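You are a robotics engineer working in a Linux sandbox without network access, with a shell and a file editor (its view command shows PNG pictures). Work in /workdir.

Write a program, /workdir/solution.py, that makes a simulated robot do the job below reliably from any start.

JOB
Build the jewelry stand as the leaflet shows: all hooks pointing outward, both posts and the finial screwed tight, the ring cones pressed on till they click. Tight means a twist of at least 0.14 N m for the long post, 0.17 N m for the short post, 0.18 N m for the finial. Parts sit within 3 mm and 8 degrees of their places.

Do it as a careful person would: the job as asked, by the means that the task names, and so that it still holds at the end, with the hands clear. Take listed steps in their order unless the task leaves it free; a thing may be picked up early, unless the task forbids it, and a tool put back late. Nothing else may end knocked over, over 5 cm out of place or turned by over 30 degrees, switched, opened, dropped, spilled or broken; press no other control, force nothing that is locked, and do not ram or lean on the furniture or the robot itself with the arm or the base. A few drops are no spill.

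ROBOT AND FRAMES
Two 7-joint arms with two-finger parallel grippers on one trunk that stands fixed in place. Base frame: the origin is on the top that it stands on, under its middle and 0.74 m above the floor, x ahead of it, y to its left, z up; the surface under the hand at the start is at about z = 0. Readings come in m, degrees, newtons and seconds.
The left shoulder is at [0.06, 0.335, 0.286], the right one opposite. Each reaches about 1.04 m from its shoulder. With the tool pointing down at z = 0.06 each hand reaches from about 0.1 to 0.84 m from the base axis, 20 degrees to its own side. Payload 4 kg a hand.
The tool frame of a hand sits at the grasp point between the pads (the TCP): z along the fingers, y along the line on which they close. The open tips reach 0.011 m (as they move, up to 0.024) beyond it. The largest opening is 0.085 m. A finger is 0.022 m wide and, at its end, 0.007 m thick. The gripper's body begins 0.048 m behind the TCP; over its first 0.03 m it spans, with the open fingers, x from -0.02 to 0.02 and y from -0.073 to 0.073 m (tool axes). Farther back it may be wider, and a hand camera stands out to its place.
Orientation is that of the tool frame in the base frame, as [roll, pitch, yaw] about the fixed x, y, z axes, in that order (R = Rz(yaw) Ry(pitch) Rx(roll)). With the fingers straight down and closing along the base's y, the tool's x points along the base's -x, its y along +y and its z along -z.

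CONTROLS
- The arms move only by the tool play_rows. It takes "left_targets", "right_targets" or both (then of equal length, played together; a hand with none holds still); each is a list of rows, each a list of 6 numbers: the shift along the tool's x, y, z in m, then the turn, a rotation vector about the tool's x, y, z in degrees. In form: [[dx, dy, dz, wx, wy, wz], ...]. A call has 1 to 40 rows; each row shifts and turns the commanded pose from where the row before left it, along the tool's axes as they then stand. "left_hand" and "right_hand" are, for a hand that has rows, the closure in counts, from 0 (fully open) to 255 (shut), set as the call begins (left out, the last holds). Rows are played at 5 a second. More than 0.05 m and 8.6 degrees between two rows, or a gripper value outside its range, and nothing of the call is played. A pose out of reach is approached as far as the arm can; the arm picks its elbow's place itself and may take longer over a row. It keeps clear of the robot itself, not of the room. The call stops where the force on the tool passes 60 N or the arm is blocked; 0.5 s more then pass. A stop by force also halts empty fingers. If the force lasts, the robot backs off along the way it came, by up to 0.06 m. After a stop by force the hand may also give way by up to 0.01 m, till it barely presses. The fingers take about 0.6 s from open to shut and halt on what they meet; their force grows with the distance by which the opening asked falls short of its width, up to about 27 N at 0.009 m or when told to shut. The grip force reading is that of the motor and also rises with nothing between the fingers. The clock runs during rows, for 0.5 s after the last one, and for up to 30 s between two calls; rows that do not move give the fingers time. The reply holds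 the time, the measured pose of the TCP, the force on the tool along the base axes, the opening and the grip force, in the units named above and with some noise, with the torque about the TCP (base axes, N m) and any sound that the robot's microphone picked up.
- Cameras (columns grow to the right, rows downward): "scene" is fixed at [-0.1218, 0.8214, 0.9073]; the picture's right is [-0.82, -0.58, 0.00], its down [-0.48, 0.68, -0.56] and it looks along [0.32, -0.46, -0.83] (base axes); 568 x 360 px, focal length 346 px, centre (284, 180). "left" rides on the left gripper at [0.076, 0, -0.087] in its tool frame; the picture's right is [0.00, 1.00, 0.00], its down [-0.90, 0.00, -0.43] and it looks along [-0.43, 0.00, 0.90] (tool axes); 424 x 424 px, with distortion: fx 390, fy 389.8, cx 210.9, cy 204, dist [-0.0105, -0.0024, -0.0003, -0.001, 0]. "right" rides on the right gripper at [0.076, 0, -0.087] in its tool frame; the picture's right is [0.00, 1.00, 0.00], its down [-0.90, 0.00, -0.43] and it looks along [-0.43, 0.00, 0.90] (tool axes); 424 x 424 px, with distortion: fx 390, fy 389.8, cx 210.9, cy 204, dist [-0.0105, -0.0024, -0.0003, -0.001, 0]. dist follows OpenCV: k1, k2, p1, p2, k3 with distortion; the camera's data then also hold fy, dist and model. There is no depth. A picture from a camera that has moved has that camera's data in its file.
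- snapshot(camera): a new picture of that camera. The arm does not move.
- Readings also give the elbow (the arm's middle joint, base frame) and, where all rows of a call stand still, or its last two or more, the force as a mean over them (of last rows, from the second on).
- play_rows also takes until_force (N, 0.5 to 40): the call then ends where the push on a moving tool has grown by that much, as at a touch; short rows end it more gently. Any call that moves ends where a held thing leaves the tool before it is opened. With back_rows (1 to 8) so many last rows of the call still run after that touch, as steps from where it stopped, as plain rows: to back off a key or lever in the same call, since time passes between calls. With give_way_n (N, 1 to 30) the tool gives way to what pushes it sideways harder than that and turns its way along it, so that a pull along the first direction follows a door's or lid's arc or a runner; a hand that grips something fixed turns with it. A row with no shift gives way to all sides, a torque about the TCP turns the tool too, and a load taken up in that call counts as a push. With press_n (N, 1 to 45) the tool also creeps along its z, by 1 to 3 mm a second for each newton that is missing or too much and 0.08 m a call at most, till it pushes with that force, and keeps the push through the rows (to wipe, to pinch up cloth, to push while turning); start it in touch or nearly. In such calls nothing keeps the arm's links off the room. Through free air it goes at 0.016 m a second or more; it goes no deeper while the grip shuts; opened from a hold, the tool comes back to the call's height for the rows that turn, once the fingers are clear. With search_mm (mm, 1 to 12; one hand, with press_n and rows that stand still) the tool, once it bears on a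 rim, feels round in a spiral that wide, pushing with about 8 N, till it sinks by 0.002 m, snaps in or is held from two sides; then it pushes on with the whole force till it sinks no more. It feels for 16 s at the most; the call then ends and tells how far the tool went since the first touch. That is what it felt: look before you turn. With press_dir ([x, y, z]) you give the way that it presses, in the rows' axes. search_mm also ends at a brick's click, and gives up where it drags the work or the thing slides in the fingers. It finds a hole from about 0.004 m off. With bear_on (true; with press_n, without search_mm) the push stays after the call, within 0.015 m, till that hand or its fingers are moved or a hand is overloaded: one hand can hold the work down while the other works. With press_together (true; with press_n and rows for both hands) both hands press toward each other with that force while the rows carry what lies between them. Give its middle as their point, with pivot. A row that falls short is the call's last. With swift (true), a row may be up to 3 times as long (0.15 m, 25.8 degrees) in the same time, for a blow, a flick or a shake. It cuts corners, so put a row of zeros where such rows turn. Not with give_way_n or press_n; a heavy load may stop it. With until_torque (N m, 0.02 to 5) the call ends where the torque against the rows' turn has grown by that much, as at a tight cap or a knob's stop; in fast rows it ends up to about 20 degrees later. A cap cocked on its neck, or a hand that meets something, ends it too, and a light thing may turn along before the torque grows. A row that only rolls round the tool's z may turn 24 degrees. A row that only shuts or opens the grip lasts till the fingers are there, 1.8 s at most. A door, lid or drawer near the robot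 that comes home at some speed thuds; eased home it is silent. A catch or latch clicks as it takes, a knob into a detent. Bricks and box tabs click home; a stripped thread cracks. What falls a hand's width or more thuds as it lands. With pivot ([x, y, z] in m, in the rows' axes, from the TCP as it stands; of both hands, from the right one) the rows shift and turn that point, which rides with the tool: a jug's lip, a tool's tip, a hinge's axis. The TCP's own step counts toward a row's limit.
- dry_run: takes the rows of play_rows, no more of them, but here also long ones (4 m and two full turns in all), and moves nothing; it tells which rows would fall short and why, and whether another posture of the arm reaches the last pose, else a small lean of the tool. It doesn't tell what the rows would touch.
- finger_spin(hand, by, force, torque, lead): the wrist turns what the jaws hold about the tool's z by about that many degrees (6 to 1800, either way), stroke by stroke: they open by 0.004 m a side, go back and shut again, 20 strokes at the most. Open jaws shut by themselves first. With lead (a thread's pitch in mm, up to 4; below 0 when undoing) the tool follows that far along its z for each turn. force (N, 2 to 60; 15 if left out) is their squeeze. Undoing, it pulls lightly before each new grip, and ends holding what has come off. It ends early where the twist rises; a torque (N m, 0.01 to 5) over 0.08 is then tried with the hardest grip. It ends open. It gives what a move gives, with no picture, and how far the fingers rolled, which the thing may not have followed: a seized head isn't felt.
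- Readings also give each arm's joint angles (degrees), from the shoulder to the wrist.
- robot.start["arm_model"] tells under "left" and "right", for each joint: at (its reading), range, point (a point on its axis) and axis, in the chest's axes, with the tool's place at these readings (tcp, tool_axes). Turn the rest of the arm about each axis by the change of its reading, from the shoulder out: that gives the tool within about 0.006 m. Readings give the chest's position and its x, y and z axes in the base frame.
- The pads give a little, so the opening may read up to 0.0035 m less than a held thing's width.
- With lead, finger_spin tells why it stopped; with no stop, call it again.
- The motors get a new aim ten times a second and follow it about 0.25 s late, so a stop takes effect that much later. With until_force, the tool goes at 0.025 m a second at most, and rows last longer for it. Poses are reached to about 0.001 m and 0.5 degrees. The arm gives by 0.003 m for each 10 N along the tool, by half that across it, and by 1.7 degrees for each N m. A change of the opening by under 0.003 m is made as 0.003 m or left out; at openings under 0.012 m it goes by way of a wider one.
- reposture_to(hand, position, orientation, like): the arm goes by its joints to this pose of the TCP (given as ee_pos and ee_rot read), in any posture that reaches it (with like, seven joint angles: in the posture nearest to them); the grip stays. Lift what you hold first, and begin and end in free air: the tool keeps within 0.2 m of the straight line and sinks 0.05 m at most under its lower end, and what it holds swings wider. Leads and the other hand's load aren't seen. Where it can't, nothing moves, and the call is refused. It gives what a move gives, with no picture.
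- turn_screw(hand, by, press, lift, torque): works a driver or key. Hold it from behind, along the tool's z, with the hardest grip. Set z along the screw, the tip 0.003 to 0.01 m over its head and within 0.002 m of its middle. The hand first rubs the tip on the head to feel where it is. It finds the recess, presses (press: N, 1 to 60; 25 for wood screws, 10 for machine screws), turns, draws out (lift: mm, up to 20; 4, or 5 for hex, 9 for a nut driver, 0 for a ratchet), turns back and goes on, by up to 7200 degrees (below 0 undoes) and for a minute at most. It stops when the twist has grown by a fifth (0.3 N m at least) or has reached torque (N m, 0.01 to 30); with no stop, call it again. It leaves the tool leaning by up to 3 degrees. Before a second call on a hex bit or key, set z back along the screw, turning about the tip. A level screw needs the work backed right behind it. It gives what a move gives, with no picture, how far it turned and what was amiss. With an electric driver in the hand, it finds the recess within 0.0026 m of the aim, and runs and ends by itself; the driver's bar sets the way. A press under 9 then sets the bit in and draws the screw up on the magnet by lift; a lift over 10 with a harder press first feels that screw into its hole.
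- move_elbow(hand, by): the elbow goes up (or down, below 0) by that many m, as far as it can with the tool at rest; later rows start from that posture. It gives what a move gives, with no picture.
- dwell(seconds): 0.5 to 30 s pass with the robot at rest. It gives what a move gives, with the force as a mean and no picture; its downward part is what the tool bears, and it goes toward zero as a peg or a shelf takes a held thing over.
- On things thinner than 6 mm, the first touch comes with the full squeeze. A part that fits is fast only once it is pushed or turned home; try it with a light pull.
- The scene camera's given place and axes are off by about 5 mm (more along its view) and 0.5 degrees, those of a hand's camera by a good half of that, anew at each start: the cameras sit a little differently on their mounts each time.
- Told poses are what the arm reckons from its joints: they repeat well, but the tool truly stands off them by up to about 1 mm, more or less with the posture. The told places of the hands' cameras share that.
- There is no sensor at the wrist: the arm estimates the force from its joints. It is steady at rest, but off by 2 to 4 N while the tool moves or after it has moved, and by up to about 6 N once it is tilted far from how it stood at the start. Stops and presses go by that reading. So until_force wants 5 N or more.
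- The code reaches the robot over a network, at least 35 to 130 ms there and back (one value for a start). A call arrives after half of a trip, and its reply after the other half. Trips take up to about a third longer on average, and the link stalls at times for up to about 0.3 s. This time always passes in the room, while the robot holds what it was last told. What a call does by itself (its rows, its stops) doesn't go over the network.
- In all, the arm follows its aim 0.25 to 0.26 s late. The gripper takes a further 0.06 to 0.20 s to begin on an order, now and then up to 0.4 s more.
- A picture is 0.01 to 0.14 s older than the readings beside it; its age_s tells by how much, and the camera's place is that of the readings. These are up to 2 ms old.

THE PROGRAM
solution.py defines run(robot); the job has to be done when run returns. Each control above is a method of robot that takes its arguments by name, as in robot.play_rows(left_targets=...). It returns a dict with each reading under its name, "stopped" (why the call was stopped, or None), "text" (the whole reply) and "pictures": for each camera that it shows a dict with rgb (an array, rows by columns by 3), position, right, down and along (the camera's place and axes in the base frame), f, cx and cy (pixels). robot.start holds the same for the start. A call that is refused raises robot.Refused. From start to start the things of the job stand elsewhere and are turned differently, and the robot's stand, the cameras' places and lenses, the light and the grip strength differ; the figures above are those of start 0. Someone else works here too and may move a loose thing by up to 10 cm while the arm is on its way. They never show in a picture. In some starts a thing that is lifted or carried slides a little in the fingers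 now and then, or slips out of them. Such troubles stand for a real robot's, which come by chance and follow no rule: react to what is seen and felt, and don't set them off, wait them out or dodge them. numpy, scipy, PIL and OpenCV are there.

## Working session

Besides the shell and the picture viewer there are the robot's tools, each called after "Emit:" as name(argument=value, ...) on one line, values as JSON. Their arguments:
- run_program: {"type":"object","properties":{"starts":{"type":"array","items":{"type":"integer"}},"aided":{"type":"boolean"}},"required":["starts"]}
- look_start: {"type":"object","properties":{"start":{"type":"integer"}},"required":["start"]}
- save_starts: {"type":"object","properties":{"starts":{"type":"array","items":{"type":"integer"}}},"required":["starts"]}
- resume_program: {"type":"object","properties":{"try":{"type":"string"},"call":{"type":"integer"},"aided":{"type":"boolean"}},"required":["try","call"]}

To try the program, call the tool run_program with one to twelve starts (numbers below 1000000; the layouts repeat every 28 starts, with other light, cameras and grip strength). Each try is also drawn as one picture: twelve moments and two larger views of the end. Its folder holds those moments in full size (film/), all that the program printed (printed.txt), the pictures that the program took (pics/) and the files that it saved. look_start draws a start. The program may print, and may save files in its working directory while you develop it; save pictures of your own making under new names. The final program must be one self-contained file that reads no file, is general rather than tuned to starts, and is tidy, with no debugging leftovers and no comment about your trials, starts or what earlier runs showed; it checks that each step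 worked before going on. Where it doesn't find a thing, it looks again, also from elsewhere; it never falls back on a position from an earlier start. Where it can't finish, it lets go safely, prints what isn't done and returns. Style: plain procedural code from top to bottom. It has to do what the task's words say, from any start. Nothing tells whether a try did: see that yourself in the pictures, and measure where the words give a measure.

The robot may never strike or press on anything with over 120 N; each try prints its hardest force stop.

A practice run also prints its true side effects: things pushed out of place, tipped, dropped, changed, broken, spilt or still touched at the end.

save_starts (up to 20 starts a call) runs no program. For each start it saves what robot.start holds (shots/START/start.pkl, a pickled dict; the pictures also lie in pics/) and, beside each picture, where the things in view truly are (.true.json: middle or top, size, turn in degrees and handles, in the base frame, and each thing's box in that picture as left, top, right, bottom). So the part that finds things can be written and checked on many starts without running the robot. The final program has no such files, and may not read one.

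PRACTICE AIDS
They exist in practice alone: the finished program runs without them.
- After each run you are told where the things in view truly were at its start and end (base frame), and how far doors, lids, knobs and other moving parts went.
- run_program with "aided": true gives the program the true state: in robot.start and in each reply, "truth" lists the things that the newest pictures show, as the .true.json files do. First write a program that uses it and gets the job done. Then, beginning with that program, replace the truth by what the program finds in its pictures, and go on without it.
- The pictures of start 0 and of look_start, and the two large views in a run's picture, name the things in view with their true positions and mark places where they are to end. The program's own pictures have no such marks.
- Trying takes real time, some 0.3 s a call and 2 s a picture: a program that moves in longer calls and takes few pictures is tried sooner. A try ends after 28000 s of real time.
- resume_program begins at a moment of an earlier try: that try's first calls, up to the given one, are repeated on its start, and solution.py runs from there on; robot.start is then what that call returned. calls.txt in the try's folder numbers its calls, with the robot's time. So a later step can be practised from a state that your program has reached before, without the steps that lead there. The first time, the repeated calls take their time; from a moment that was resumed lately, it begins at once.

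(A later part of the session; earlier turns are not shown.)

```bash
cd /workdir && cat src/g_survey.py src/h_grasps.py
```

```text
# ---------------------------------------------------------------- surveying the table

def begin(robot):
    state.update({"robot": robot, "reading": robot.start, "table tint": {}, "mount": {}, "mount error": {}, "lens": {},
                  "things": [], "eyes": [], "slab": None, "held": None, "parked": set(), "least room": 0.001, "failed": [], "hints": [], "heard": "", "last": None, "stand lost": False, "sweeps": 0,
                  "leaflet": np.zeros((0, 3)),
                  "clutter": np.zeros(len(FINE_GRID), bool), "table": np.array([SHOULDER[hand][:2] for hand in HANDS])})
    views = [make_view("scene", robot.start["pictures"]["scene"])]
    for hand in HANDS:
        state["mount"][hand] = inverse(tool_pose(hand)) @ told_eye(robot.start["pictures"][hand])
        views.append(make_view(hand, robot.start["pictures"][hand], opening(hand)))
        state["lens"][hand] = views[-1]["lens"]
    for view in views:
        widen_table(view)
    return views


def expected_view(hand, tool):
    return {"eye": tool @ state["mount"][hand], "lens": state["lens"][hand]}


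def well_shown(view, points):
    pixels = project(view, points) - view["lens"][:2, 2]
    return (np.abs(pixels).max(1) < 165) & ((pixels[:, 1] < 50) | (np.abs(pixels[:, 0]) < 100))


def lookouts(attempt):
    """High postures all round a shoulder, from which the camera sees the table near it and far from it."""
    return [np.array([swing + 5 * attempt, lean + 6 * attempt, 0, bend - 6 * attempt, 0, 180 - lean - bend - tilt, 0])
            for swing in range(-135, 136, 15) for lean, bend, tilt in ((-28, 108, 12), (-22, 108, 36), (5, 78, 36))]


def sweep_table(earlier, attempt):
    """Takes pictures from above until they cover the table within reach; what was hidden gets a second picture."""
    cells, views = grid(0.02, 0), []
    reach = cKDTree([SHOULDER[hand][:2] for hand in HANDS]).query(cells[:, :2])[0]
    cells = cells[(reach < 0.8) & (cKDTree(ROBOT_BODY[:, :2]).query(cells[:, :2])[0] > 0.06)]
    need = np.ones(len(cells))
    for hand in HANDS:
        use(hand)
        open_jaws(hand)
        options, shape = lookouts(attempt), hand_shape(OPEN)
        while True:
            wanted = need * (inside(cells, state["edges"]) > 0.03) * (cells[:, 1] > -0.03 if hand == "left" else 1)
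            points = obstacles(hand)
            gains = [wanted[well_shown(expected_view(hand, arm_chain(hand, joints)[2]), cells)].sum()
                     * (posture_clearance(hand, joints, shape, points) > 0.02) for joints in options]
            if max(gains) < 30:
                break
            best = options.pop(np.argmax([gain / (150 + effort(hand, joints)) for gain, joints in zip(gains, options)]))
            try:
                travel(hand, best)
            except Trouble:
                continue
            views.append(look(hand))
            widen_table(views[-1])
            hidden = (pick_pixels(views[-1]["pale"], project(views[-1], cells)) > 0) & (need == 1)
            need = np.where(well_shown(views[-1], cells), 0.5 * hidden, need)
        if hand not in state["mount error"]:
            calibrate(hand, earlier + views)
    return views


def look_at(spot, distance, hands=HANDS, row=-0.05):
    """Takes a picture of a spot from a side that has not been used lately. The row tells where in the picture it shall lie."""
    options = []
    for hand in hands:
        aim = apply(state["mount"][hand], [0, row * distance, distance])
        for yaw in range(0, 360, 20):
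            for lean in (0, 12, -12, 24, -30):
                tool = shift(*spot) @ turn("z", yaw) @ turn("y", 180 + lean) @ shift(*-aim)
                eye = apply(tool, state["mount"][hand][:3, 3])
                stale = sum(np.linalg.norm(eye - earlier) < 0.4 * distance for earlier in state["eyes"][-6:])
                options += [(effort(hand, joints) + 4 * abs(lean - 40 * max(row, 0)) + 300 * stale, hand, joints, eye) for joints in postures(hand, tool)]
    points, shape = {hand: obstacles(hand) for hand in hands}, hand_shape(OPEN)
    for _, hand, joints, eye in sorted(options, key=lambda option: option[0]):
        high = points[hand][points[hand][:, 2] > spot[2] + 0.06]
        blocked = (cKDTree(np.linspace(spot, eye, 20)).query(high[:, :3])[0] < high[:, 3] + 0.015).any()
        if not blocked and posture_clearance(hand, joints, shape, points[hand]) > 0.02:
            use(hand)
            travel(hand, joints)
            open_jaws(hand)
            state["eyes"].append(eye)
            return look(hand)
    raise Trouble("there is no place to look from")


def calibrate(hand, views):
    """Finds out how a camera truly sits, from the outline of its own fingers against bare table."""
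    cells = grid(0.02, 0)
    bare = sum(pick_pixels(bare_table(view), project(view, cells)) for view in views) > 0
    reach = np.linalg.norm(cells[:, :2] - SHOULDER[hand][:2], axis=1)
    room = cKDTree(cells[~bare]).query(cells)[0] - np.maximum(reach - 0.55, 0)
    for _ in range(3):
        spot = cells[np.argmax(room)]
        room[np.linalg.norm(cells - spot, axis=1) < 0.1] = -1
        sights, view = [], look_at(spot, 0.42, [hand], row=0.3)
        for width in (0.05, 0.015, None):
            view["eye"] = state["mount"][hand]
            background = cv2.dilate(bare_table(view), disc(40))
            sights.append((view, "finger", pads(view["width"]), background & ~silhouette(view, finger_links(view["width"]))))
            if width:
                set_jaws(hand, width)
                view = look(hand)
        set_jaws(hand, OPEN)
        tool, match, _ = fit(sights, np.eye(4), (4, 4, 4, 0.2, 0.2, 0.2), state["mount"][hand], (20, 14, 8, 4, 3, 2))
        if match > 0.8:
            break
    state["mount error"][hand] = inverse(state["mount"][hand]) @ inverse(tool) @ state["mount"][hand]
    return match


def survey(views):
    """Finds the slab, the leaflet and the parts."""
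    for attempt in range(3):
        views += sweep_table(views, attempt)
        for view in views:
            aim_view(view)
        pose = find_slab(views)
        if pose is not None:
            break
    else:
        raise Trouble("the slab is nowhere to be seen")
    state["slab"] = {"kind": "slab", "pose": pose, "fitted": True}
    state["things"].append(state["slab"])
    map_leaflet(views)
    for view in views:
        aim_view(view)
        update_things(view)
    check_doubtful_things()


def check_doubtful_things():
    """Takes a second look at parts that were poorly seen or of which there seem to be too many."""
    for _ in range(8):
        surplus = [kind for kind in SHAPE if sum(thing["kind"] == kind for thing in state["things"]) > COUNT[kind]]
        doubtful = [thing for thing in loose() if thing.get("looks", 0) < 2 and (thing["trust"] < 0.6 or thing["kind"] in surplus)]
        if not doubtful:
            break
        thing = min(doubtful, key=lambda other: other["trust"])
        thing["looks"] = thing.get("looks", 0) + 1
        trust = thing["trust"]
        update_things(look_at(middle_of(thing), 0.36))
        if thing["trust"] == trust and thing["kind"] in surplus and trust < 0.6:
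            forget(thing)


# ---------------------------------------------------------------- grasps and plans

GAPE, SKEW_GAPE = 0.010, 0.018
HOVER = 0.06
REGRIP_COST = 600
OPEN_HAND = hand_shape(OPEN)


def grasps_at(tip, back, closing, width, fits, cost=0):
    """Both ways to take a part with the finger tips' middle at a point (in mm) and the hand lying back along a direction."""
    width, back = width / 1000, np.array(back, float)
    tools = [make_pose(np.array(tip) / 1000 + tip_reach(width) * back, np.array([np.cross(y, -back), y, -back]).T)
             for y in (np.array(closing, float), -np.array(closing, float))]
    return [{"tool": tool, "width": width, "fits": fits, "cost": cost, "shape": hand_shape(width + GAPE)} for tool in tools]


def sin_cos(degrees):
    return np.sin(np.radians(degrees)), np.cos(np.radians(degrees))


def pad_dip(lean):
    """How far, in mm, a leaning pad's corner lies below the middle of its tip."""
    sin, cos = sin_cos(abs(lean))
    return 5.75 * sin + 5.3 * (1 - cos)


def grasps_from_above(height, width, yaws=(0,)):
    found = []
    for lean in (0, 15, -15, 30, -30):
        sin, cos = sin_cos(lean)
        for yaw in yaws:
            axes = turn("z", yaw)[:3, :3]
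            found += grasps_at(axes @ [6 * sin, 0, height + pad_dip(lean)], axes @ [-sin, 0, cos], axes[:, 1], width, True, 4 * abs(lean))
    return found


def round_grasps(radius, height, tilt=90):
    """Straight from the top for fitting; aslant to stand the part up or to shift it."""
    found = grasps_at((0, 0, max(2.8, height - 2)), (0, 0, 1), (0, 1, 0), 2 * radius, True)
    for slant in (20, 38, 45, 52, 70, 90, 110):
        sin, cos = sin_cos(slant)
        tip = (min(6, radius - 2.5 - pad_dip(90 - slant) + (tilt - 90) / 10), 0, max(height, pad_dip(slant) + 2.5))
        found += grasps_at(tip, (-sin, 0, cos), (0, 1, 0), 2 * radius, False)
    return found


def hook_grasps():
    """A lying hook is taken aslant by its block, clear of its rod, so that a quarter turn stands it up in the hand."""
    found = []
    for side in (1, -1):
        for slant in (45, 52, 38, 0, 20, -20):
            sin, cos = sin_cos(slant)
            found += grasps_at((0, side * 2.8 * cos, 9.6 + 2.8 * sin), (0, side * cos, sin), (1, 0, 0), 14, slant > 30, 2 * abs(slant - 45) * (slant > 30))
        for lean in (0, 25, -25):
            sin, cos = sin_cos(lean)
            found += grasps_at((0, side * (pad_dip(lean) - 4), 3.25), (sin, side * cos, 0), (0, 0, 1), 29.5, False, 30)
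    for lean in (0, 20, -20):
        sin, cos = sin_cos(lean)
        found += grasps_at((0, 0, 5 + pad_dip(lean)), (sin, 0, cos), (0, 1, 0), 14, True, abs(lean))
    return found


GRASPS = {
    "mirror": grasps_from_above(54, 8),
    "dish": grasps_from_above(10, 54.6),
    "cone": round_grasps(12, 0, 101),
    "long post": round_grasps(12.2, 48),
    "short post": round_grasps(12.2, 20),
    "finial": round_grasps(13.3, 0),
    "six-way hub": grasps_from_above(14, 26, (0, 30, 60, 90, 120, 150)),
    "four-way hub": grasps_from_above(14, 26, (0, 45, 90, 135)),
    "long hook": hook_grasps(),
    "short hook": hook_grasps(),
}


def alike(kind, pose, step=20):
    """The poses that a part cannot be told from."""
    if kind in ROUND and is_upright(pose):
        return [pose @ turn("z", yaw) for yaw in range(0, 360, step)]
    return [pose]


def skewed(thing, angle):
    """The pose that a lying round part takes when jaws close on it askew."""
    pivot = shift(*apply(thing["pose"], GRASPS[thing["kind"]][-1]["tool"][:3, 3]))
    return pivot @ turn("z", angle) @ inverse(pivot) @ thing["pose"]


def free_spots(thing):
    """Roomy places on the table, near the part or near the slab, where a part can be put down for a new grip."""
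    cells, points = grid(0.02, 0), obstacles(without=thing)
    cells = cells[(inside(cells, state["edges"]) > 0.09) & (cKDTree(ROBOT_BODY[:, :2]).query(cells[:, :2])[0] > 0.17)]
    room = cKDTree(points[points[:, 2] < 0.15, :2]).query(cells[:, :2])[0]
    detour = np.linalg.norm(cells - middle_of(thing), axis=1) + np.linalg.norm(cells - state["slab"]["pose"][:3, 3], axis=1)
    merit = np.where(room > (0.075 if "hub" in thing["kind"] or "long" in thing["kind"] else 0.05), np.minimum(room, 0.09) - 0.1 * detour, -9)
    spots = []
    while merit.max() > -9 and len(spots) < 14:
        spots.append(cells[np.argmax(merit)])
        merit[np.linalg.norm(cells - spots[-1], axis=1) < 0.09] = -9
    return spots


def way_stations(thing):
    """The poses in which a part can rest between two grips, in groups of poses that are alike."""
    kind, stations = thing["kind"], []
    for spot in [] if kind == "mirror" or thing["fitted"] else free_spots(thing):
        for rest in RESTS[kind][:2]:
            yaws = [0] if kind in ROUND and is_upright(rest) else range(0, min(360, 2 * PERIOD[kind]), 30)
            stations += [alike(kind, shift(*spot) @ turn("z", yaw) @ rest, 30) for yaw in yaws]
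    return stations


def reach_costs(hand, grasp, poses):
    """For a grasp on a part at many poses: how awkward it is for the arm, and its postures there and above."""
    tools = poses @ grasp["tool"]
    costs, joints = np.full(len(tools), np.inf), np.zeros((len(tools), 2, 7))
    chosen = np.flatnonzero((tools[:, 2, 2] < -0.42) & (np.abs(tools[:, 2, 1]) < 0.3))
    chosen = chosen[floor_room(tools[chosen], grasp["shape"]) > 0.002]
    for failed_hand, failed in state["failed"]:
        if failed_hand == hand:
            chosen = chosen[np.abs((tools[chosen] - failed) * [1, 1, 1, 15]).max((1, 2), initial=0) > 0.25]
    if len(chosen):
        down, above = solve_arm(hand, tools[chosen]), solve_arm(hand, raised(tools[chosen], HOVER))
        bend, roll, pitch, spin = np.abs(down[..., 3:]).transpose(2, 0, 1)
        awkward = 0.3 * (roll + spin) + 5 * np.maximum(25 - pitch, 0) + 2 * np.maximum(roll - 90, 0) + 8 * np.maximum(np.abs(bend - 92) - 43, 0)
        awkward = np.where(np.abs(above - down).max(2) < 40, awkward, np.inf)
        costs[chosen] = awkward.min(1)
        joints[chosen] = np.stack([down, above], 2)[np.arange(len(chosen)), awkward.argmin(1)]
    return costs, joints


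def room_cost(hand, shape, joints, points):
    """What the lack of room at a grasp costs."""
    room = posture_clearance(hand, joints[0], shape, points)
    if room < state["least room"] or posture_clearance(hand, joints[1], OPEN_HAND, points) < 0.003:
        return np.inf
    return 20000 * max(0, 0.008 - room)


def cheapest_chain(costs, grasp_costs):
    """From costs by station and hold: the pairs of them that lead from the first station to the last, or None."""
    ahead, onward = [costs[-1] + grasp_costs], []
    for _ in range(3):
        onward.append((costs[1:-1] + ahead[-1]).min(1) + REGRIP_COST)
        ahead.append(np.minimum(ahead[0], (costs[1:-1] + onward[-1][:, None]).min(0, initial=np.inf) + grasp_costs))
    chain, station = [], 0
    for level in (3, 2, 1, 0):
        hold = np.argmin(costs[station] + ahead[level])
        if np.isinf(costs[station, hold] + ahead[level][hold]):
            return None
        if ahead[0][hold] <= ahead[level][hold]:
            return chain + [(station, hold), (len(costs) - 1, hold)]
        chain += [(station, hold), (1 + np.argmin(costs[1:-1, hold] + onward[level - 1]), hold)]
        station = chain[-1][0]


def plan(thing, goals=None):
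    """The picks and places, in turn, that bring a part to one of the goal poses (or any free spot) with few grips; or None."""
    kind, points = thing["kind"], obstacles(without=thing)
    holds = [(hand, grasp) for hand in HANDS for grasp in GRASPS[kind]]
    skews = (15, -15, 30, -30) if kind in ROUND and not is_upright(thing["pose"]) else ()
    stations = [alike(kind, thing["pose"]) + [skewed(thing, angle) for angle in skews], *way_stations(thing)]
    stations.append([pose for goal in goals for pose in alike(kind, goal)] if goals else sum(stations[1:], []) or [thing["origin"]])
    poses, firsts = np.concatenate(stations), np.cumsum([0] + [len(station) for station in stations])
    if thing is state["held"]:
        holds.append((thing["hand"], thing["grasp"] | {"tool": inverse(thing["grip"])}))
    costs, joints = [np.stack(table, 1) for table in zip(*[reach_costs(hand, grasp, poses) for hand, grasp in holds])]
    costs[firsts[-2]:, [bool(goals) and not grasp["fits"] for _, grasp in holds]] = np.inf
    costs[1:1 + len(skews)] += 200 + 10 * np.abs(skews).reshape(-1, 1)
    costs[:firsts[1]] += [80 * (OTHER[hand] not in state["parked"]) for hand, _ in holds]
    checked = np.zeros(costs.shape, bool)
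    if thing is state["held"]:
        costs[:firsts[1]], costs[0, -1], checked[0, -1] = np.inf, 0, True
    while chain := cheapest_chain(np.minimum.reduceat(costs, firsts[:-1]), np.array([grasp["cost"] for _, grasp in holds])):
        steps = [(firsts[station] + np.argmin(costs[firsts[station]:firsts[station + 1], hold]), hold) for station, hold in chain]
        if all(checked[step] for step in steps):
            return [{"hand": holds[hold][0], "grasp": holds[hold][1], "pose": poses[row], "joints": joints[row, hold, 1],
                     "skew": (0, *skews)[row] if row <= len(skews) else 0, "cost": costs[row, hold]} for row, hold in steps]
        for row, hold in steps:
            if not checked[row, hold]:
                hand, grasp = holds[hold]
                shape = hand_shape(grasp["width"] + GAPE + SKEW_GAPE) if 0 < row <= len(skews) else grasp["shape"]
                costs[row, hold] += room_cost(hand, shape, joints[row, hold], points)
                checked[row, hold] = True
    return None
```

```bash
cd /workdir && cat src/i_handling.py src/j_building.py src/T_a.py src/DEV.py
```

```text
# ---------------------------------------------------------------- measuring from close by

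def sight_of(view, thing):
    """A sight of one part, without the edges that it shares with the stand's parts of the same colour."""
    colour = COLOUR[thing["kind"]]
    others = silhouette(view, solids_of([other for other in fitted() if other is not thing and (colour == "metal" or COLOUR[other["kind"]] == colour)]))
    own = cv2.dilate(silhouette(view, solids_of([thing])), disc(1))
    return view, colour, SHAPE[thing["kind"]], view["free"] & (own | ~cv2.dilate(others, disc(3)))


def measure_grip(view):
    """Finds out how the held part sits between the fingers. One that is not seen well there won't be fitted from this grip."""
    held = state["held"]
    frame, sights = view["tool"] @ shift(z=tip_reach(view["width"]) - 0.007), [sight_of(view, held)]
    pose, match, shown = fit(sights, held["pose"], (0.3, 0.1, 0.3, 0.1, 0.3, 0.1), frame, (5, 3, 2))
    slid = fit(sights, held["pose"], (3, 0.3, 3, 0.5, 0.5 if held["kind"] == "mirror" else 6, 0.5), frame, (18, 12, 8, 5, 3, 2))
    change = inverse(frame) @ slid[0] @ inverse(held["pose"]) @ frame
    note("grip", match, shown, "loosely", slid[1], change[:3, 3], Rotation.from_matrix(change[:3, :3]).as_rotvec(degrees=True))
    if slid[1] > match + 0.1:
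        pose, match, _ = slid
        note("SLID")
    if match < 0.4 or abs(view["width"] - held["width"]) > 0.0025:
        note("DOUBTFUL")
        if held["kind"] != "short hook": held["grasp"] = held["grasp"] | {"fits": held["kind"] == "mirror"}
    else:
        held["pose"], held["grip"] = pose, inverse(view["tool"]) @ pose


def move_things(things, change):
    for thing in things:
        thing["pose"] = change @ thing["pose"]


def level(change, near):
    """The level part of a change of pose, as it acts near a point."""
    return shift(*apply(change, near)[:2]) @ turn("z", heading(change[:3, 0])) @ shift(*-near[:2])


def tier(hub):
    """A fitted hub and the hooks on it."""
    return [hub] + fitted("long hook" if hub["kind"] == "six-way hub" else "short hook")


def track_stand(view, near):
    """Brings the stand's pose, and the turn of its top hub, up to date with a view that shows a spot on it."""
    def fit_brass(things, frame, play, *more):
        covers = [thing for thing in fitted("dish", "cone", "short hook") + [state["held"]] if thing]
        free = view["free"] & ~cv2.dilate(silhouette(view, solids_of(covers)), disc(4))
        solids = solids_of([thing for thing in things if COLOUR[thing["kind"]] in ("metal", "marble") and thing["kind"] != "short hook"])
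        rest = solids_of([thing for thing in fitted() if not any(thing is other for other in things)])
        mask = cv2.dilate(silhouette(view, solids), disc(1))
        sights = [(view, "brass", solids, free & (mask | ~cv2.dilate(silhouette(view, rest), disc(3))))]
        sights += [(view, "marble", outline, free & ~cv2.dilate(mask, disc(4))) for outline in more]
        return fit(sights, np.eye(4), play, shift(*frame), (14, 9, 5, 3, 2))

    change, match, shown = fit_brass(fitted(), near, (3, 3, 0.3, 0.1, 0.1, 1), placed(SHAPE["slab"], state["slab"]["pose"]))
    note("stand", match, shown, apply(change, near) - near, heading(change[:3, 0]))
    if match < 0.35:
        state["stand lost"] = True
        raise Trouble("the stand does not look as expected")
    move_things(fitted(), level(change, near))
    for hub in sorted(fitted("six-way hub", "four-way hub"), key=lambda thing: -thing["pose"][2, 3])[:1]:
        change, match, shown = fit_brass(tier(hub), hub["pose"][:3, 3], (0.4, 0.4, 0.1, 0.1, 0.1, 8))
        note("hub", match, shown, apply(change, hub["pose"][:3, 3]) - hub["pose"][:3, 3], heading(change[:3, 0]))
        if match * shown > 0.15:
            move_things(tier(hub), level(change, hub["pose"][:3, 3]))


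# ---------------------------------------------------------------- taking and putting down

def avoid(step):
    state["failed"].append((step["hand"], step["pose"] @ step["grasp"]["tool"]))


def approach(step):
    """Takes the arm to the posture above a pick or a place; one that it cannot get to is not planned again."""
    try:
        use(step["hand"])
        travel(step["hand"], step["joints"])
    except Blocked:
        avoid(step)
        raise


def rise(hand, height=HOVER):
    tool = tool_pose(hand)
    move(hand, raised(tool, 0.016), raised(tool, height), step=0.012)


def spot_part(thing, view):
    """Makes sure that a part is where it was thought to be, and measures its pose."""
    kind = thing["kind"]
    if thing["fitted"]:
        return track_stand(view, thing["pose"][:3, 3])
    update_things(view)
    if thing["kind"] != kind or not any(other is thing for other in loose()):
        raise Trouble(f"the {kind} is not where it was")
    thing["pose"], match, shown = fit([(view, COLOUR[kind], SHAPE[kind], usable_pixels(view))], thing["pose"], (4, 4, 0.3, 0.2, 0.2, 6))
    note("spot", kind, match, shown, thing["pose"][:3, 3])
    if match * shown < 0.3:
        forget(thing)
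        raise Trouble(f"the {kind} does not look as expected")


def grip(thing, pick):
    """Looks at a part from close by and closes the jaws on it."""
    hand, grasp, kind = pick["hand"], pick["grasp"], thing["kind"]
    approach(pick)
    open_jaws(hand)
    spot_part(thing, look(hand))
    pose = min(alike(kind, skewed(thing, pick["skew"]), 1), key=lambda option: gap(option, pick["pose"])[1])
    distance, angle = gap(pose, pick["pose"])
    if distance > 0.012 or angle > 12:
        raise Trouble(f"the {kind} lies otherwise than expected")
    tool, width = pose @ grasp["tool"], grasp["width"] + GAPE + SKEW_GAPE * bool(pick["skew"])
    if clearance(tool, hand_shape(width), obstacles(hand, thing)) < state["least room"] - 0.0005:
        avoid(pick)
        raise Trouble(f"there is no room to grip the {kind}")
    move(hand, raised(tool, 0.05), raised(tool, 0.03), width=width, step=0.007)
    if not move(hand, tool, step=0.004, until_force=10)["stopped"] and gap(tool, tool_pose(hand))[0] < 0.003:
        set_jaws(hand, 0)
    note("gripped", opening(hand), grasp["width"], apply(inverse(tool), tool_pose(hand)[:3, 3]))
    if not -0.005 < opening(hand) - grasp["width"] < 0.002:
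        set_jaws(hand, width)
        rise(hand)
        avoid(pick)
        raise Trouble(f"the {kind} was not gripped well")
    offset = apply(inverse(tool_pose(hand)), tool[:3, 3]) * [1, 0, 1]
    thing.update(hand=hand, grasp=grasp, grip=shift(*offset) @ inverse(grasp["tool"]), width=opening(hand), origin=pose)


def take(thing, pick):
    grip(thing, pick)
    state["held"], state["last"], thing["fitted"] = thing, thing, False
    rise(pick["hand"])


def let_go(thing, height=HOVER):
    """Opens the jaws a little and lifts the hand clear of a part."""
    state["held"], thing["trust"] = None, 0.3
    if opening(thing["hand"]) < thing["width"] + GAPE / 2:
        set_jaws(thing["hand"], thing["width"] + GAPE)
    rise(thing["hand"], height)


def put_down(place):
    held = state["held"]
    approach(place)
    measure_grip(look(held["hand"]))
    tool = place["pose"] @ inverse(held["grip"])
    move(held["hand"], raised(tool, 0.025), step=0.015)
    if not move(held["hand"], raised(tool, 0.004), step=0.004, until_force=8)["stopped"]:
        move(held["hand"], raised(tool, -0.0005), step=0.001, until_force=6)
    held["pose"] = place["pose"]
    let_go(held)


# ---------------------------------------------------------------- building the stand

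STEPS = ["mirror", "dish", "cone", "long post", "six-way hub", "long hook", "short post", "four-way hub", "short hook", "finial"]
SEATS = {
    "mirror": [shift(SLOT[0] / 1000, SLOT[1] / 1000, SLAB_TOP) @ turn("z", yaw) for yaw in (0, 180)],
    "dish": [shift(RING[0] / 1000, RING[1] / 1000, SLAB_TOP)],
    "cone": [shift(x / 1000, y / 1000, SLAB_TOP) for x, y in PEGS],
    "long post": [shift(z=SLAB_TOP)],
    "six-way hub": [shift(z=0.088) @ turn("z", yaw) for yaw in range(0, 360, 60)],
    "long hook": [turn("z", yaw) @ shift(0.04, 0, 0.101) for yaw in range(0, 360, 60)],
    "short post": [shift(z=0.114)],
    "four-way hub": [shift(z=0.154) @ turn("z", yaw) for yaw in range(0, 360, 90)],
    "short hook": [turn("z", yaw) @ shift(0.04, 0, 0.167) for yaw in range(0, 360, 90)],
    "finial": [shift(z=0.18)],
}
ENTRY = {"mirror": 0.014, "dish": 0.006, "cone": 0.007, "long post": 0.012, "short post": 0.012, "finial": 0.012,
         "six-way hub": 0.038, "four-way hub": 0.038, "long hook": 0.0115, "short hook": 0.0115}
SCREWED = ("long post", "short post", "finial")
THREAD, PITCH, TIGHT = 0.005, 1.25, 0.27
CARRIER = {"long hook": "six-way hub", "short hook": "four-way hub"}


def open_seats(kind):
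    """The poses that are still to be filled by a part of this kind; those of hooks go with their hub."""
    seats = [state["slab"]["pose"] @ seat for seat in SEATS[kind]]
    if kind in CARRIER:
        hub = fitted(CARRIER[kind])[0]
        seats = [hub["pose"] @ inverse(SEATS[hub["kind"]][0]) @ seat for seat in SEATS[kind]]
    return [seat for seat in seats if all(gap(seat, thing["pose"])[0] > 0.015 for thing in fitted(kind))]


def nearest_seat(kind, pose):
    options = [option for seat in open_seats(kind) for option in alike(kind, seat, 2)]
    return min(options, key=lambda option: np.dot(gap(option, pose), [1000, 1]))


def insert(held, seat, attempt):
    """Lowers the held part into its seat, feeling for it if need be; tells whether it went in."""
    hand, kind = held["hand"], held["kind"]
    tool, entry = seat @ inverse(held["grip"]), ENTRY[kind]
    stop = THREAD if kind in SCREWED else 0.0015 if kind == "cone" else 0

    def height():
        note("at", (tool_pose(hand) @ held["grip"])[:3, 3] - seat[:3, 3])
        return (tool_pose(hand) @ held["grip"])[2, 3] - seat[2, 3] - stop

    move(hand, raised(tool, entry + 0.014), step=0.012)
    if not move(hand, raised(tool, entry + 0.004), step=0.003, until_force=8)["stopped"]:
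        height()
        move(hand, raised(tool, entry + 0.001), raised(tool, stop - 0.003), step=0.002, until_force=7)
    for _ in range(2):
        if height() < 0.0025:
            return True
        play(hand, [STILL] * 10, press_n=8, press_dir=(-tool[2, :3]).tolist(), search_mm=3 + 2 * attempt)
        if height() > entry - stop - 0.002:
            break
    return height() < 0.0025


def screw_tight(part):
    """Turns a part down its thread till it bears, then tightens it."""
    state["held"], rolled = None, 0
    for _ in range(4):
        reply = call("finger_spin", hand=part["hand"], by=1100, torque=0.1, lead=PITCH)
        rolled += reply.get("fingers rolled", 0)
        if reply["stopped"] or rolled > 2200:
            break
    for torque in (TIGHT, 0.22):
        if "twist" in str(call("finger_spin", hand=part["hand"], by=60, torque=torque)["stopped"]):
            return True
    return False


def press_cone(cone):
    """Presses on a cone's tip with shut fingers till it clicks."""
    hand = cone["hand"]
    set_jaws(hand, 0)
    touch = make_pose(cone["pose"][:3, 3] + [0, 0, SHAPE["cone"][0][:, 2].max() + tip_reach(0)], tool_pose(hand)[:3, :3])
    for force, step in ((22, 0.0015), (36, 0.0015), (40, 0.003)):
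        move(hand, raised(touch, 0.003), step=0.004)
        move(hand, raised(touch, -0.02), step=step, until_force=force)
        note("pressed", tool_pose(hand)[:3, 3] - touch[:3, 3])
        if "snap" in state["heard"]:
            break
    move(hand, raised(touch, 0.02), step=0.008)
    return "snap" in state["heard"]


def sits_well(part):
    """Looks whether a part has stayed in its seat."""
    open_jaws(part["hand"])
    view = look(part["hand"])
    track_stand(view, part["pose"][:3, 3])
    pose, match, shown = fit([sight_of(view, part)], part["pose"], (0.5, 0.5, 3, 2, 2, 3))
    note("sits", match, shown, pose[:3, 3] - part["pose"][:3, 3], gap(pose, part["pose"])[1])
    return True


def fit_part(place):
    """Puts the held part into its seat and makes it fast."""
    held = state["held"]
    hand, kind = held["hand"], held["kind"]
    approach(place)
    state["heard"] = ""
    for attempt in range(3):
        view = look(hand)
        track_stand(view, place["pose"][:3, 3])
        measure_grip(view)
        if not held["grasp"]["fits"]:
            raise Trouble(f"the {kind} sits badly in the fingers")
        seat = nearest_seat(kind, place["pose"])
        checkpoint("seat")
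        if insert(held, seat, attempt):
            break
        move(hand, raised(tool_pose(hand), 0.02), raised(seat @ inverse(held["grip"]), HOVER), step=0.01)
    else:
        held["grasp"] = held["grasp"] | {"fits": kind == "mirror"}
        raise Trouble(f"the {kind} does not go into its seat")
    held.update(pose=seat, fitted=True)
    fast = kind not in SCREWED or screw_tight(held)
    let_go(held, 0.072 if kind == "cone" else HOVER)
    if kind == "cone" and "snap" not in state["heard"]:
        fast = press_cone(held)
    if not sits_well(held) or not fast:
        note("NOT FAST")


def turn_hub(hub, angle):
    """Grips a fitted hub from above and turns it, with its hooks, about the post."""
    steps = plan(hub, [hub["pose"] @ turn("z", angle)])
    if not steps:
        raise Trouble(f"the {hub['kind']} cannot be reached")
    grip(hub, steps[0])
    axis, tool = shift(*hub["pose"][:3, 3]), tool_pose(hub["hand"])
    move(hub["hand"], *[axis @ turn("z", part) @ inverse(axis) @ tool for part in np.linspace(0, angle, int(abs(angle) / 5) + 2)[1:]])
    move_things(tier(hub), axis @ turn("z", heading((tool_pose(hub["hand"]) @ inverse(tool))[:3, 0])) @ inverse(axis))
    let_go(hub)
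    open_jaws(hub["hand"])
    track_stand(look(hub["hand"]), hub["pose"][:3, 3])


def misalignment(hub):
    return wrap(heading(state["slab"]["pose"][:3, 0]) - heading(hub["pose"][:3, 0]), PERIOD[hub["kind"]])


def deliver():
    """Carries the held part to its seat or to where it is gripped anew."""
    held = state["held"]
    steps = not state["stand lost"] and plan(held, open_seats(held["kind"]))
    if steps and len(steps) == 2:
        return fit_part(steps[1])
    steps = steps or plan(held)
    if not steps:
        state["failed"].clear()
        raise Trouble(f"there is nowhere to put the {held['kind']}")
    put_down(steps[1])


def fetch(kind):
    """Picks up the part of this kind that is easiest to fit."""
    options = []
    for thing in sorted(loose(kind), key=lambda other: (other is not state["last"], -other["trust"])):
        steps = plan(thing, open_seats(kind))
        if steps:
            options.append((sum(step["cost"] + REGRIP_COST / 2 for step in steps) + 1000 * (1 - thing["match"]), thing, steps))
            if thing is state["last"]:
                break
    if options:
        _, thing, steps = min(options, key=lambda option: option[0])
        note("PLAN", kind, [(s["hand"][0], [i for i, g in enumerate(GRASPS[kind]) if g is s["grasp"]], s["skew"], round(s["cost"]), s["pose"][:2, 3].round(2).tolist()) for s in steps])
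        return take(thing, steps[0])
    if kind in CARRIER:
        hub = fitted(CARRIER[kind])[0]
        turn_hub(hub, PERIOD[hub["kind"]] + misalignment(hub))
    raise Trouble(f"there is no way to fit a {kind}")


def search_for(kind):
    """Looks for a missing part near where one was last known, else all over the table."""
    spots = [spot for hint, spot in state["hints"] if hint == kind]
    state["hints"] = [hint for hint in state["hints"] if hint[0] != kind]
    for spot in spots[-1:] * 2:
        update_things(look_at(spot, 0.38))
        if loose(kind):
            return
    state["sweeps"] += 1
    for view in sweep_table([], state["sweeps"] % 3):
        update_things(view)
    raise Trouble(f"a {kind} was missing")


def find_stand_again():
    pose = find_slab([look_at(state["slab"]["pose"][:3, 3], 0.5)])
    if pose is None:
        raise Trouble("the slab is not where it was")
    move_things(fitted(), level(pose @ inverse(state["slab"]["pose"]), state["slab"]["pose"][:3, 3]))
    state["stand lost"] = False


def advance(kind):
    """Does the next thing that is needed to fit a part of this kind."""
    hubs = fitted({"short post": "six-way hub", "finial": "four-way hub"}.get(kind))
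    if state["held"]:
        deliver()
    elif state["stand lost"]:
        find_stand_again()
    elif hubs and abs(misalignment(hubs[0])) > 2.5:
        turn_hub(hubs[0], misalignment(hubs[0]))
    elif loose(kind):
        fetch(kind)
    else:
        search_for(kind)
RESUME = None
KINDS = STEPS
MOST = {}
def run(robot):
    t0, left = time.time(), []
    try:
        if RESUME:
            restore(robot, RESUME)
        else:
            survey(begin(robot))
            note("FOUND", {k: n for k in SHAPE for n in [sum(t["kind"] == k for t in state["things"])] if n != COUNT[k]})
        for kind in KINDS:
            troubles = 0
            while len(fitted(kind)) < MOST.get(kind, COUNT[kind]) and troubles < 6 + COUNT[kind]:
                checkpoint(kind)
                try: advance(kind)
                except Trouble as e:
                    troubles += 1
                    log("TROUBLE", e)
            if len(fitted(kind)) < MOST.get(kind, COUNT[kind]):
                left.append(kind)
                if state["held"] or COUNT[kind] == 1 and kind not in ("mirror", "dish"): break
        else:
            note("HUBS", [misalignment(h) for h in fitted("six-way hub", "four-way hub")])
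            look_at(state["slab"]["pose"][:3, 3] + [0, 0, 0.1], 0.33)
    except Exception:
        log(traceback.format_exc())
        left.append("CRASH")
    checkpoint("end")
    print(left, round(state["reading"]["time"]), round(time.time() - t0))


# ======== development only
import pickle, time, traceback
LOG = open("log.txt", "w")
def log(*a):
    with np.printoptions(precision=4, suppress=True, linewidth=200):
        print("%7.1f" % state["reading"]["time"], *a, file=LOG, flush=True)
_call, _look = call, look
NCALL = [0]
def call(control, **arguments):
    NCALL[0] += 1
    try:
        r = _call(control, **arguments)
    except Blocked as e:
        NCALL[0] -= 1
        log("  REFUSED", control, np.round(arguments.get("position", 0), 3), np.round(arguments.get("like", 0)), "from", np.round(state["reading"].get(str(arguments.get("hand")) + "_joint angles", 0)), e)
        raise
    except Trouble as e:
        log("  #%d DROP" % NCALL[0], control, [l for l in state["reading"]["text"].split("\n") if "stopped" in l or "heard" in l or "width" in l or "ee_pos" in l])
        raise
    h = arguments.get("hand") or ("left" if "left_targets" in arguments else "right")
    o = {k: v for k, v in arguments.items() if not k.endswith("targets") and k not in ("position", "orientation", "like", "hand")}
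    extra = [l for l in r["text"].split("\n") if l and not l.startswith(("time", "left_", "right_", "chest")) and "joints allow" not in l]
    extra = [l.replace("the commanded pose now lies on the row's line, as far along as the tool got", "").replace("the force on the tool changed by as much as was asked", "FORCE") for l in extra]
    o = {k.replace("until_", "u").replace("left_", "").replace("right_", ""): v for k, v in o.items() if k != "press_dir"}
    dq = np.abs(np.array(r[h + "_joint angles"]) - arguments["like"]).max().round() if "like" in arguments else ""
    log("  #%d" % NCALL[0], control[:6], h[0], o or "", r[h + "_ee_pos"], "F", r[h + "_ft_force"], "w", r[h + "_gripper_width"], dq, extra or "")
    return r
NPIC = [0]
def look(hand):
    NCALL[0] += 1
    r = state["robot"].snapshot(camera=hand)
    p = r["pictures"][hand]
    NPIC[0] += 1
    state["truth"] = r.get("truth")
    log("  #%d" % NCALL[0], "picture", NPIC[0], hand)
    pickle.dump({"hand": hand, "picture": p, "width": opening(hand), "truth": r.get("truth"),
                 "state": {k: state[k] for k in ("table tint", "mount", "mount error", "things", "held")}}, open("v%03d.pkl" % NPIC[0], "wb"))
    view, held = make_view(hand, p, opening(hand)), state["held"]
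    if held:
        held["pose"] = view["tool"] @ held["grip"]
    return view | {"n": NPIC[0]}
def note(*a):
    log(*[round(float(x), 4) if isinstance(x, (float, np.floating)) else np.array(x) if isinstance(x, tuple) else x for x in a])
def checkpoint(name, **extra):
    log("CHECKPOINT", name, NCALL[0])
    pickle.dump(({k: v for k, v in state.items() if k != "robot"}, extra, NCALL[0], NPIC[0]), open("c%04d.pkl" % NCALL[0], "wb"))
def restore(robot, path):
    s, extra, NCALL[0], NPIC[0] = pickle.load(open(path, "rb"))
    state.update({"failed": [], "hints": [], "heard": "", "last": None, "stand lost": False, "sweeps": 0} | s, robot=robot)
    return extra
```

```bash
cd /workdir && grep -vE "^ *[0-9.]+   #|CHECKPOINT| at \[" runs/016_start0/log.txt | cut -c1-210 | head -120; cat runs/016_start0/printed.txt | head -20; ls runs/016_start0 | grep -v pkl
```

```text
   63.4 FOUND {}
   63.4 PLAN mirror [('l', [1], 0, 99, [0.37, 0.5]), ('l', [1], 0, 26, [0.34, 0.35])]
   83.5 spot mirror 1.0 1.0 [ 0.3692  0.499  -0.    ]
   89.7 gripped 0.0079 0.008 [ 0.0001 -0.0004 -0.0002]
   93.5 stand 0.8154 0.677 [ 0.0015 -0.0008 -0.    ] 0.0877
   93.5 grip 1.0 0.3841 loosely 1.0 [-0.     -0.     -0.0006] [-0.0181  0.0619 -0.0385]
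  103.7 stand 0.856 1.0 [-0.0002 -0.0002 -0.0001] -0.0392
  103.7 sits 0.9252 0.4735 [-0.0001 -0.0001 -0.0014] 0.7348
  103.7 PLAN dish [('l', [2], 0, 30, [0.13, 0.67]), ('l', [2], 0, 6, [0.26, 0.36])]
  109.7 spot dish 0.9754 1.0 [ 0.1322  0.6751 -0.0002]
  115.5 gripped 0.0529 0.0546 [-0.0001  0.0003 -0.0004]
  121.1 stand 0.6889 0.2746 [-0.0004  0.0004 -0.0002] -0.0244
  121.1 grip 0.467 0.7164 loosely 0.4133 [-0.0011  0.0001  0.0065] [ -0.0954 -16.5392   0.0082]
  130.4 stand 0.6229 0.2487 [-0.0001 -0.     -0.0003] -0.0407
  130.4 sits 0.63 1.0 [ 0.0001 -0.     -0.0008] 1.0843
  130.4 PLAN cone [('l', [4], 0, 235, [0.26, 0.06]), ('l', [4], 0, 1, [0.22, 0.0]), ('r', [1], 0, 15, [0.22, 0.0]), ('r', [1], 0, 89, [0.25, 0.16])]
  142.3 spot cone 1.0 0.7754 [0.2629 0.0561 0.0148]
  148.4 gripped 0.0241 0.024 [ 0.0001  0.0002 -0.0009]
  150.2   REFUSED reposture_to [0.235 0.023 0.203] [ 44.   0.   0. 143. -70.  20.  32.] from [  89.   58.   -3.   97. -140.  -83.   15.] reposture_to was refused: it found no way there; nothing moved
  150.2 travel reposture_to was refused: it found no way there; nothing moved
  152.4   REFUSED reposture_to [ 0.271 -0.387  0.147] [ 76.  46.   0.  90. -72.  -7.  14.] from [  90.   40.   -2.   96. -141.  -98.   28.] reposture_to was refused: it found no way there; nothing moved
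  152.4 travel reposture_to was refused: it found no way there; nothing moved
  154.1   REFUSED reposture_to [ 0.295 -0.408  0.218] [ 76.  42.   0.  87. -70. -10.  17.] from [  89.   33.   -3.   91. -140. -107.   35.] reposture_to was refused: it found no way there; nothing moved
  154.1 travel reposture_to was refused: it found no way there; nothing moved
  154.1 TROUBLE the left arm finds no clear way
  171.3 grip 0.9859 0.5525 loosely 1.0 [-0.0012  0.      0.0012] [-0.0958  0.0004  0.0677]
  179.2 PLAN cone [('l', [0], 0, 27, [0.22, 0.02]), ('l', [0], 0, 114, [0.33, 0.16])]
  184.8 spot cone 0.9835 1.0 [0.22   0.0209 0.    ]
  190.3 gripped 0.0238 0.024 [-0.      0.0003 -0.0002]
  194.4 stand 0.9861 0.4225 [-0.0007  0.     -0.0001] 0.069
  194.4 grip 0.9524 0.5408 loosely 1.0 [-0.0001 -0.     -0.0005] [-0.2547  1.4976 -0.0002]
  211.2 pressed [0.001  0.0001 0.0008]
  213.8 stand 0.972 0.6025 [ 0.0003  0.0002 -0.0001] -0.0255
  213.8 sits 0.9074 1.0 [ 0.0001  0.0003 -0.0023] 1.9025
  213.8 PLAN cone [('r', [10], 0, 317, [0.14, 0.27]), ('r', [10], 0, 56, [0.53, -0.08]), ('l', [6], 0, 93, [0.53, -0.08]), ('l', [6], 0, 7, [0.22, 0.02]), ('r', [1], 0, 4, [0.22, 0.02]), ('r', [1], 0, 89, [0.25
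  226.1 spot cone 1.0 1.0 [0.1374 0.2678 0.0147]
  231.7 gripped 0.0241 0.024 [-0.0004  0.0008 -0.0004]
  249.3 grip 0.9514 0.6857 loosely 0.9586 [-0.0003  0.0001  0.0009] [-0.097  -1.9593  0.201 ]
  257.2 PLAN cone [('r', [6], 0, 146, [0.53, -0.08]), ('r', [6], 0, 2, [0.44, -0.28]), ('r', [0], 0, 5, [0.44, -0.28]), ('r', [0], 0, 89, [0.25, 0.16])]
  271.0 spot cone 1.0 0.9408 [ 0.5267 -0.0756  0.0149]
  276.5 gripped 0.0238 0.024 [ 0.0005 -0.0003 -0.0003]
  290.8 grip 0.6806 0.618 loosely 0.8483 [-0.0016  0.0002  0.0013] [ 0.4933 -1.4139 -0.4725]
  290.8 SLID
  298.7 PLAN cone [('r', [0], 0, 5, [0.44, -0.28]), ('r', [0], 0, 89, [0.25, 0.16])]
  304.8 spot cone 0.7946 1.0 [ 0.4399 -0.2804 -0.0001]
  310.2 gripped 0.0238 0.024 [-0.0006  0.0005 -0.0006]
  315.6 stand 0.9825 0.175 [-0.     -0.     -0.0001] -0.0947
  315.6 grip 0.9098 0.5951 loosely 0.918 [-0.     -0.     -0.0002] [-0.0197  0.2357 -0.0065]
  329.8 pressed [0.0005 0.0007 0.0005]
  332.4 stand 1.0 0.325 [-0.      0.0001 -0.0004] 0.0398
  332.4 sits 0.9806 1.0 [-0.     -0.0002 -0.0019] 1.5851
  332.4 TROUBLE there is no way to fit a cone
  332.4 TROUBLE there is no way to fit a cone
  332.4 TROUBLE there is no way to fit a cone
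  332.4 TROUBLE there is no way to fit a cone
  332.4 TROUBLE there is no way to fit a cone
  332.4 TROUBLE there is no way to fit a cone
  332.4 TROUBLE there is no way to fit a cone
  332.4 TROUBLE there is no way to fit a cone
  332.4 PLAN long post [('r', [0], 0, 3, [0.47, 0.17]), ('r', [0], 0, 1, [0.29, 0.25])]
  337.6 spot long post 0.9097 1.0 [0.4714 0.1674 0.0001]
  344.2 gripped 0.0248 0.0244 [-0.0002 -0.0006  0.0004]
  346.0 TROUBLE the long post slipped out of the fingers
  346.0 PLAN long post [('l', [9], 0, 181, [0.5, 0.39]), ('l', [9], 0, 7, [0.5, -0.06]), ('r', [1], 0, 0, [0.5, -0.06]), ('r', [1], 0, 1, [0.29, 0.25])]
  352.6 spot long post 0.6118 0.891 [0.5006 0.387  0.0123]
  358.3 gripped 0.0248 0.0244 [-0.0004  0.0007 -0.    ]
  369.8 grip 0.6288 0.6804 loosely 0.6512 [ 0.0016 -0.0001 -0.0019] [-0.1361  2.4988 -0.1755]
  377.5 PLAN long post [('l', [1], 0, 3, [0.5, -0.06]), ('l', [1], 0, 60, [0.29, 0.25])]
  387.7 TROUBLE the long post is not where it was
  387.7 TROUBLE there is no way to fit a long post
  387.7 TROUBLE there is no way to fit a long post
  387.7 TROUBLE there is no way to fit a long post
  387.7 TROUBLE there is no way to fit a long post
  387.7 TROUBLE there is no way to fit a long post
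['cone', 'long post'] 388 481
calls.txt
film
film.png
log.txt
pics
printed.txt
solution.py
```

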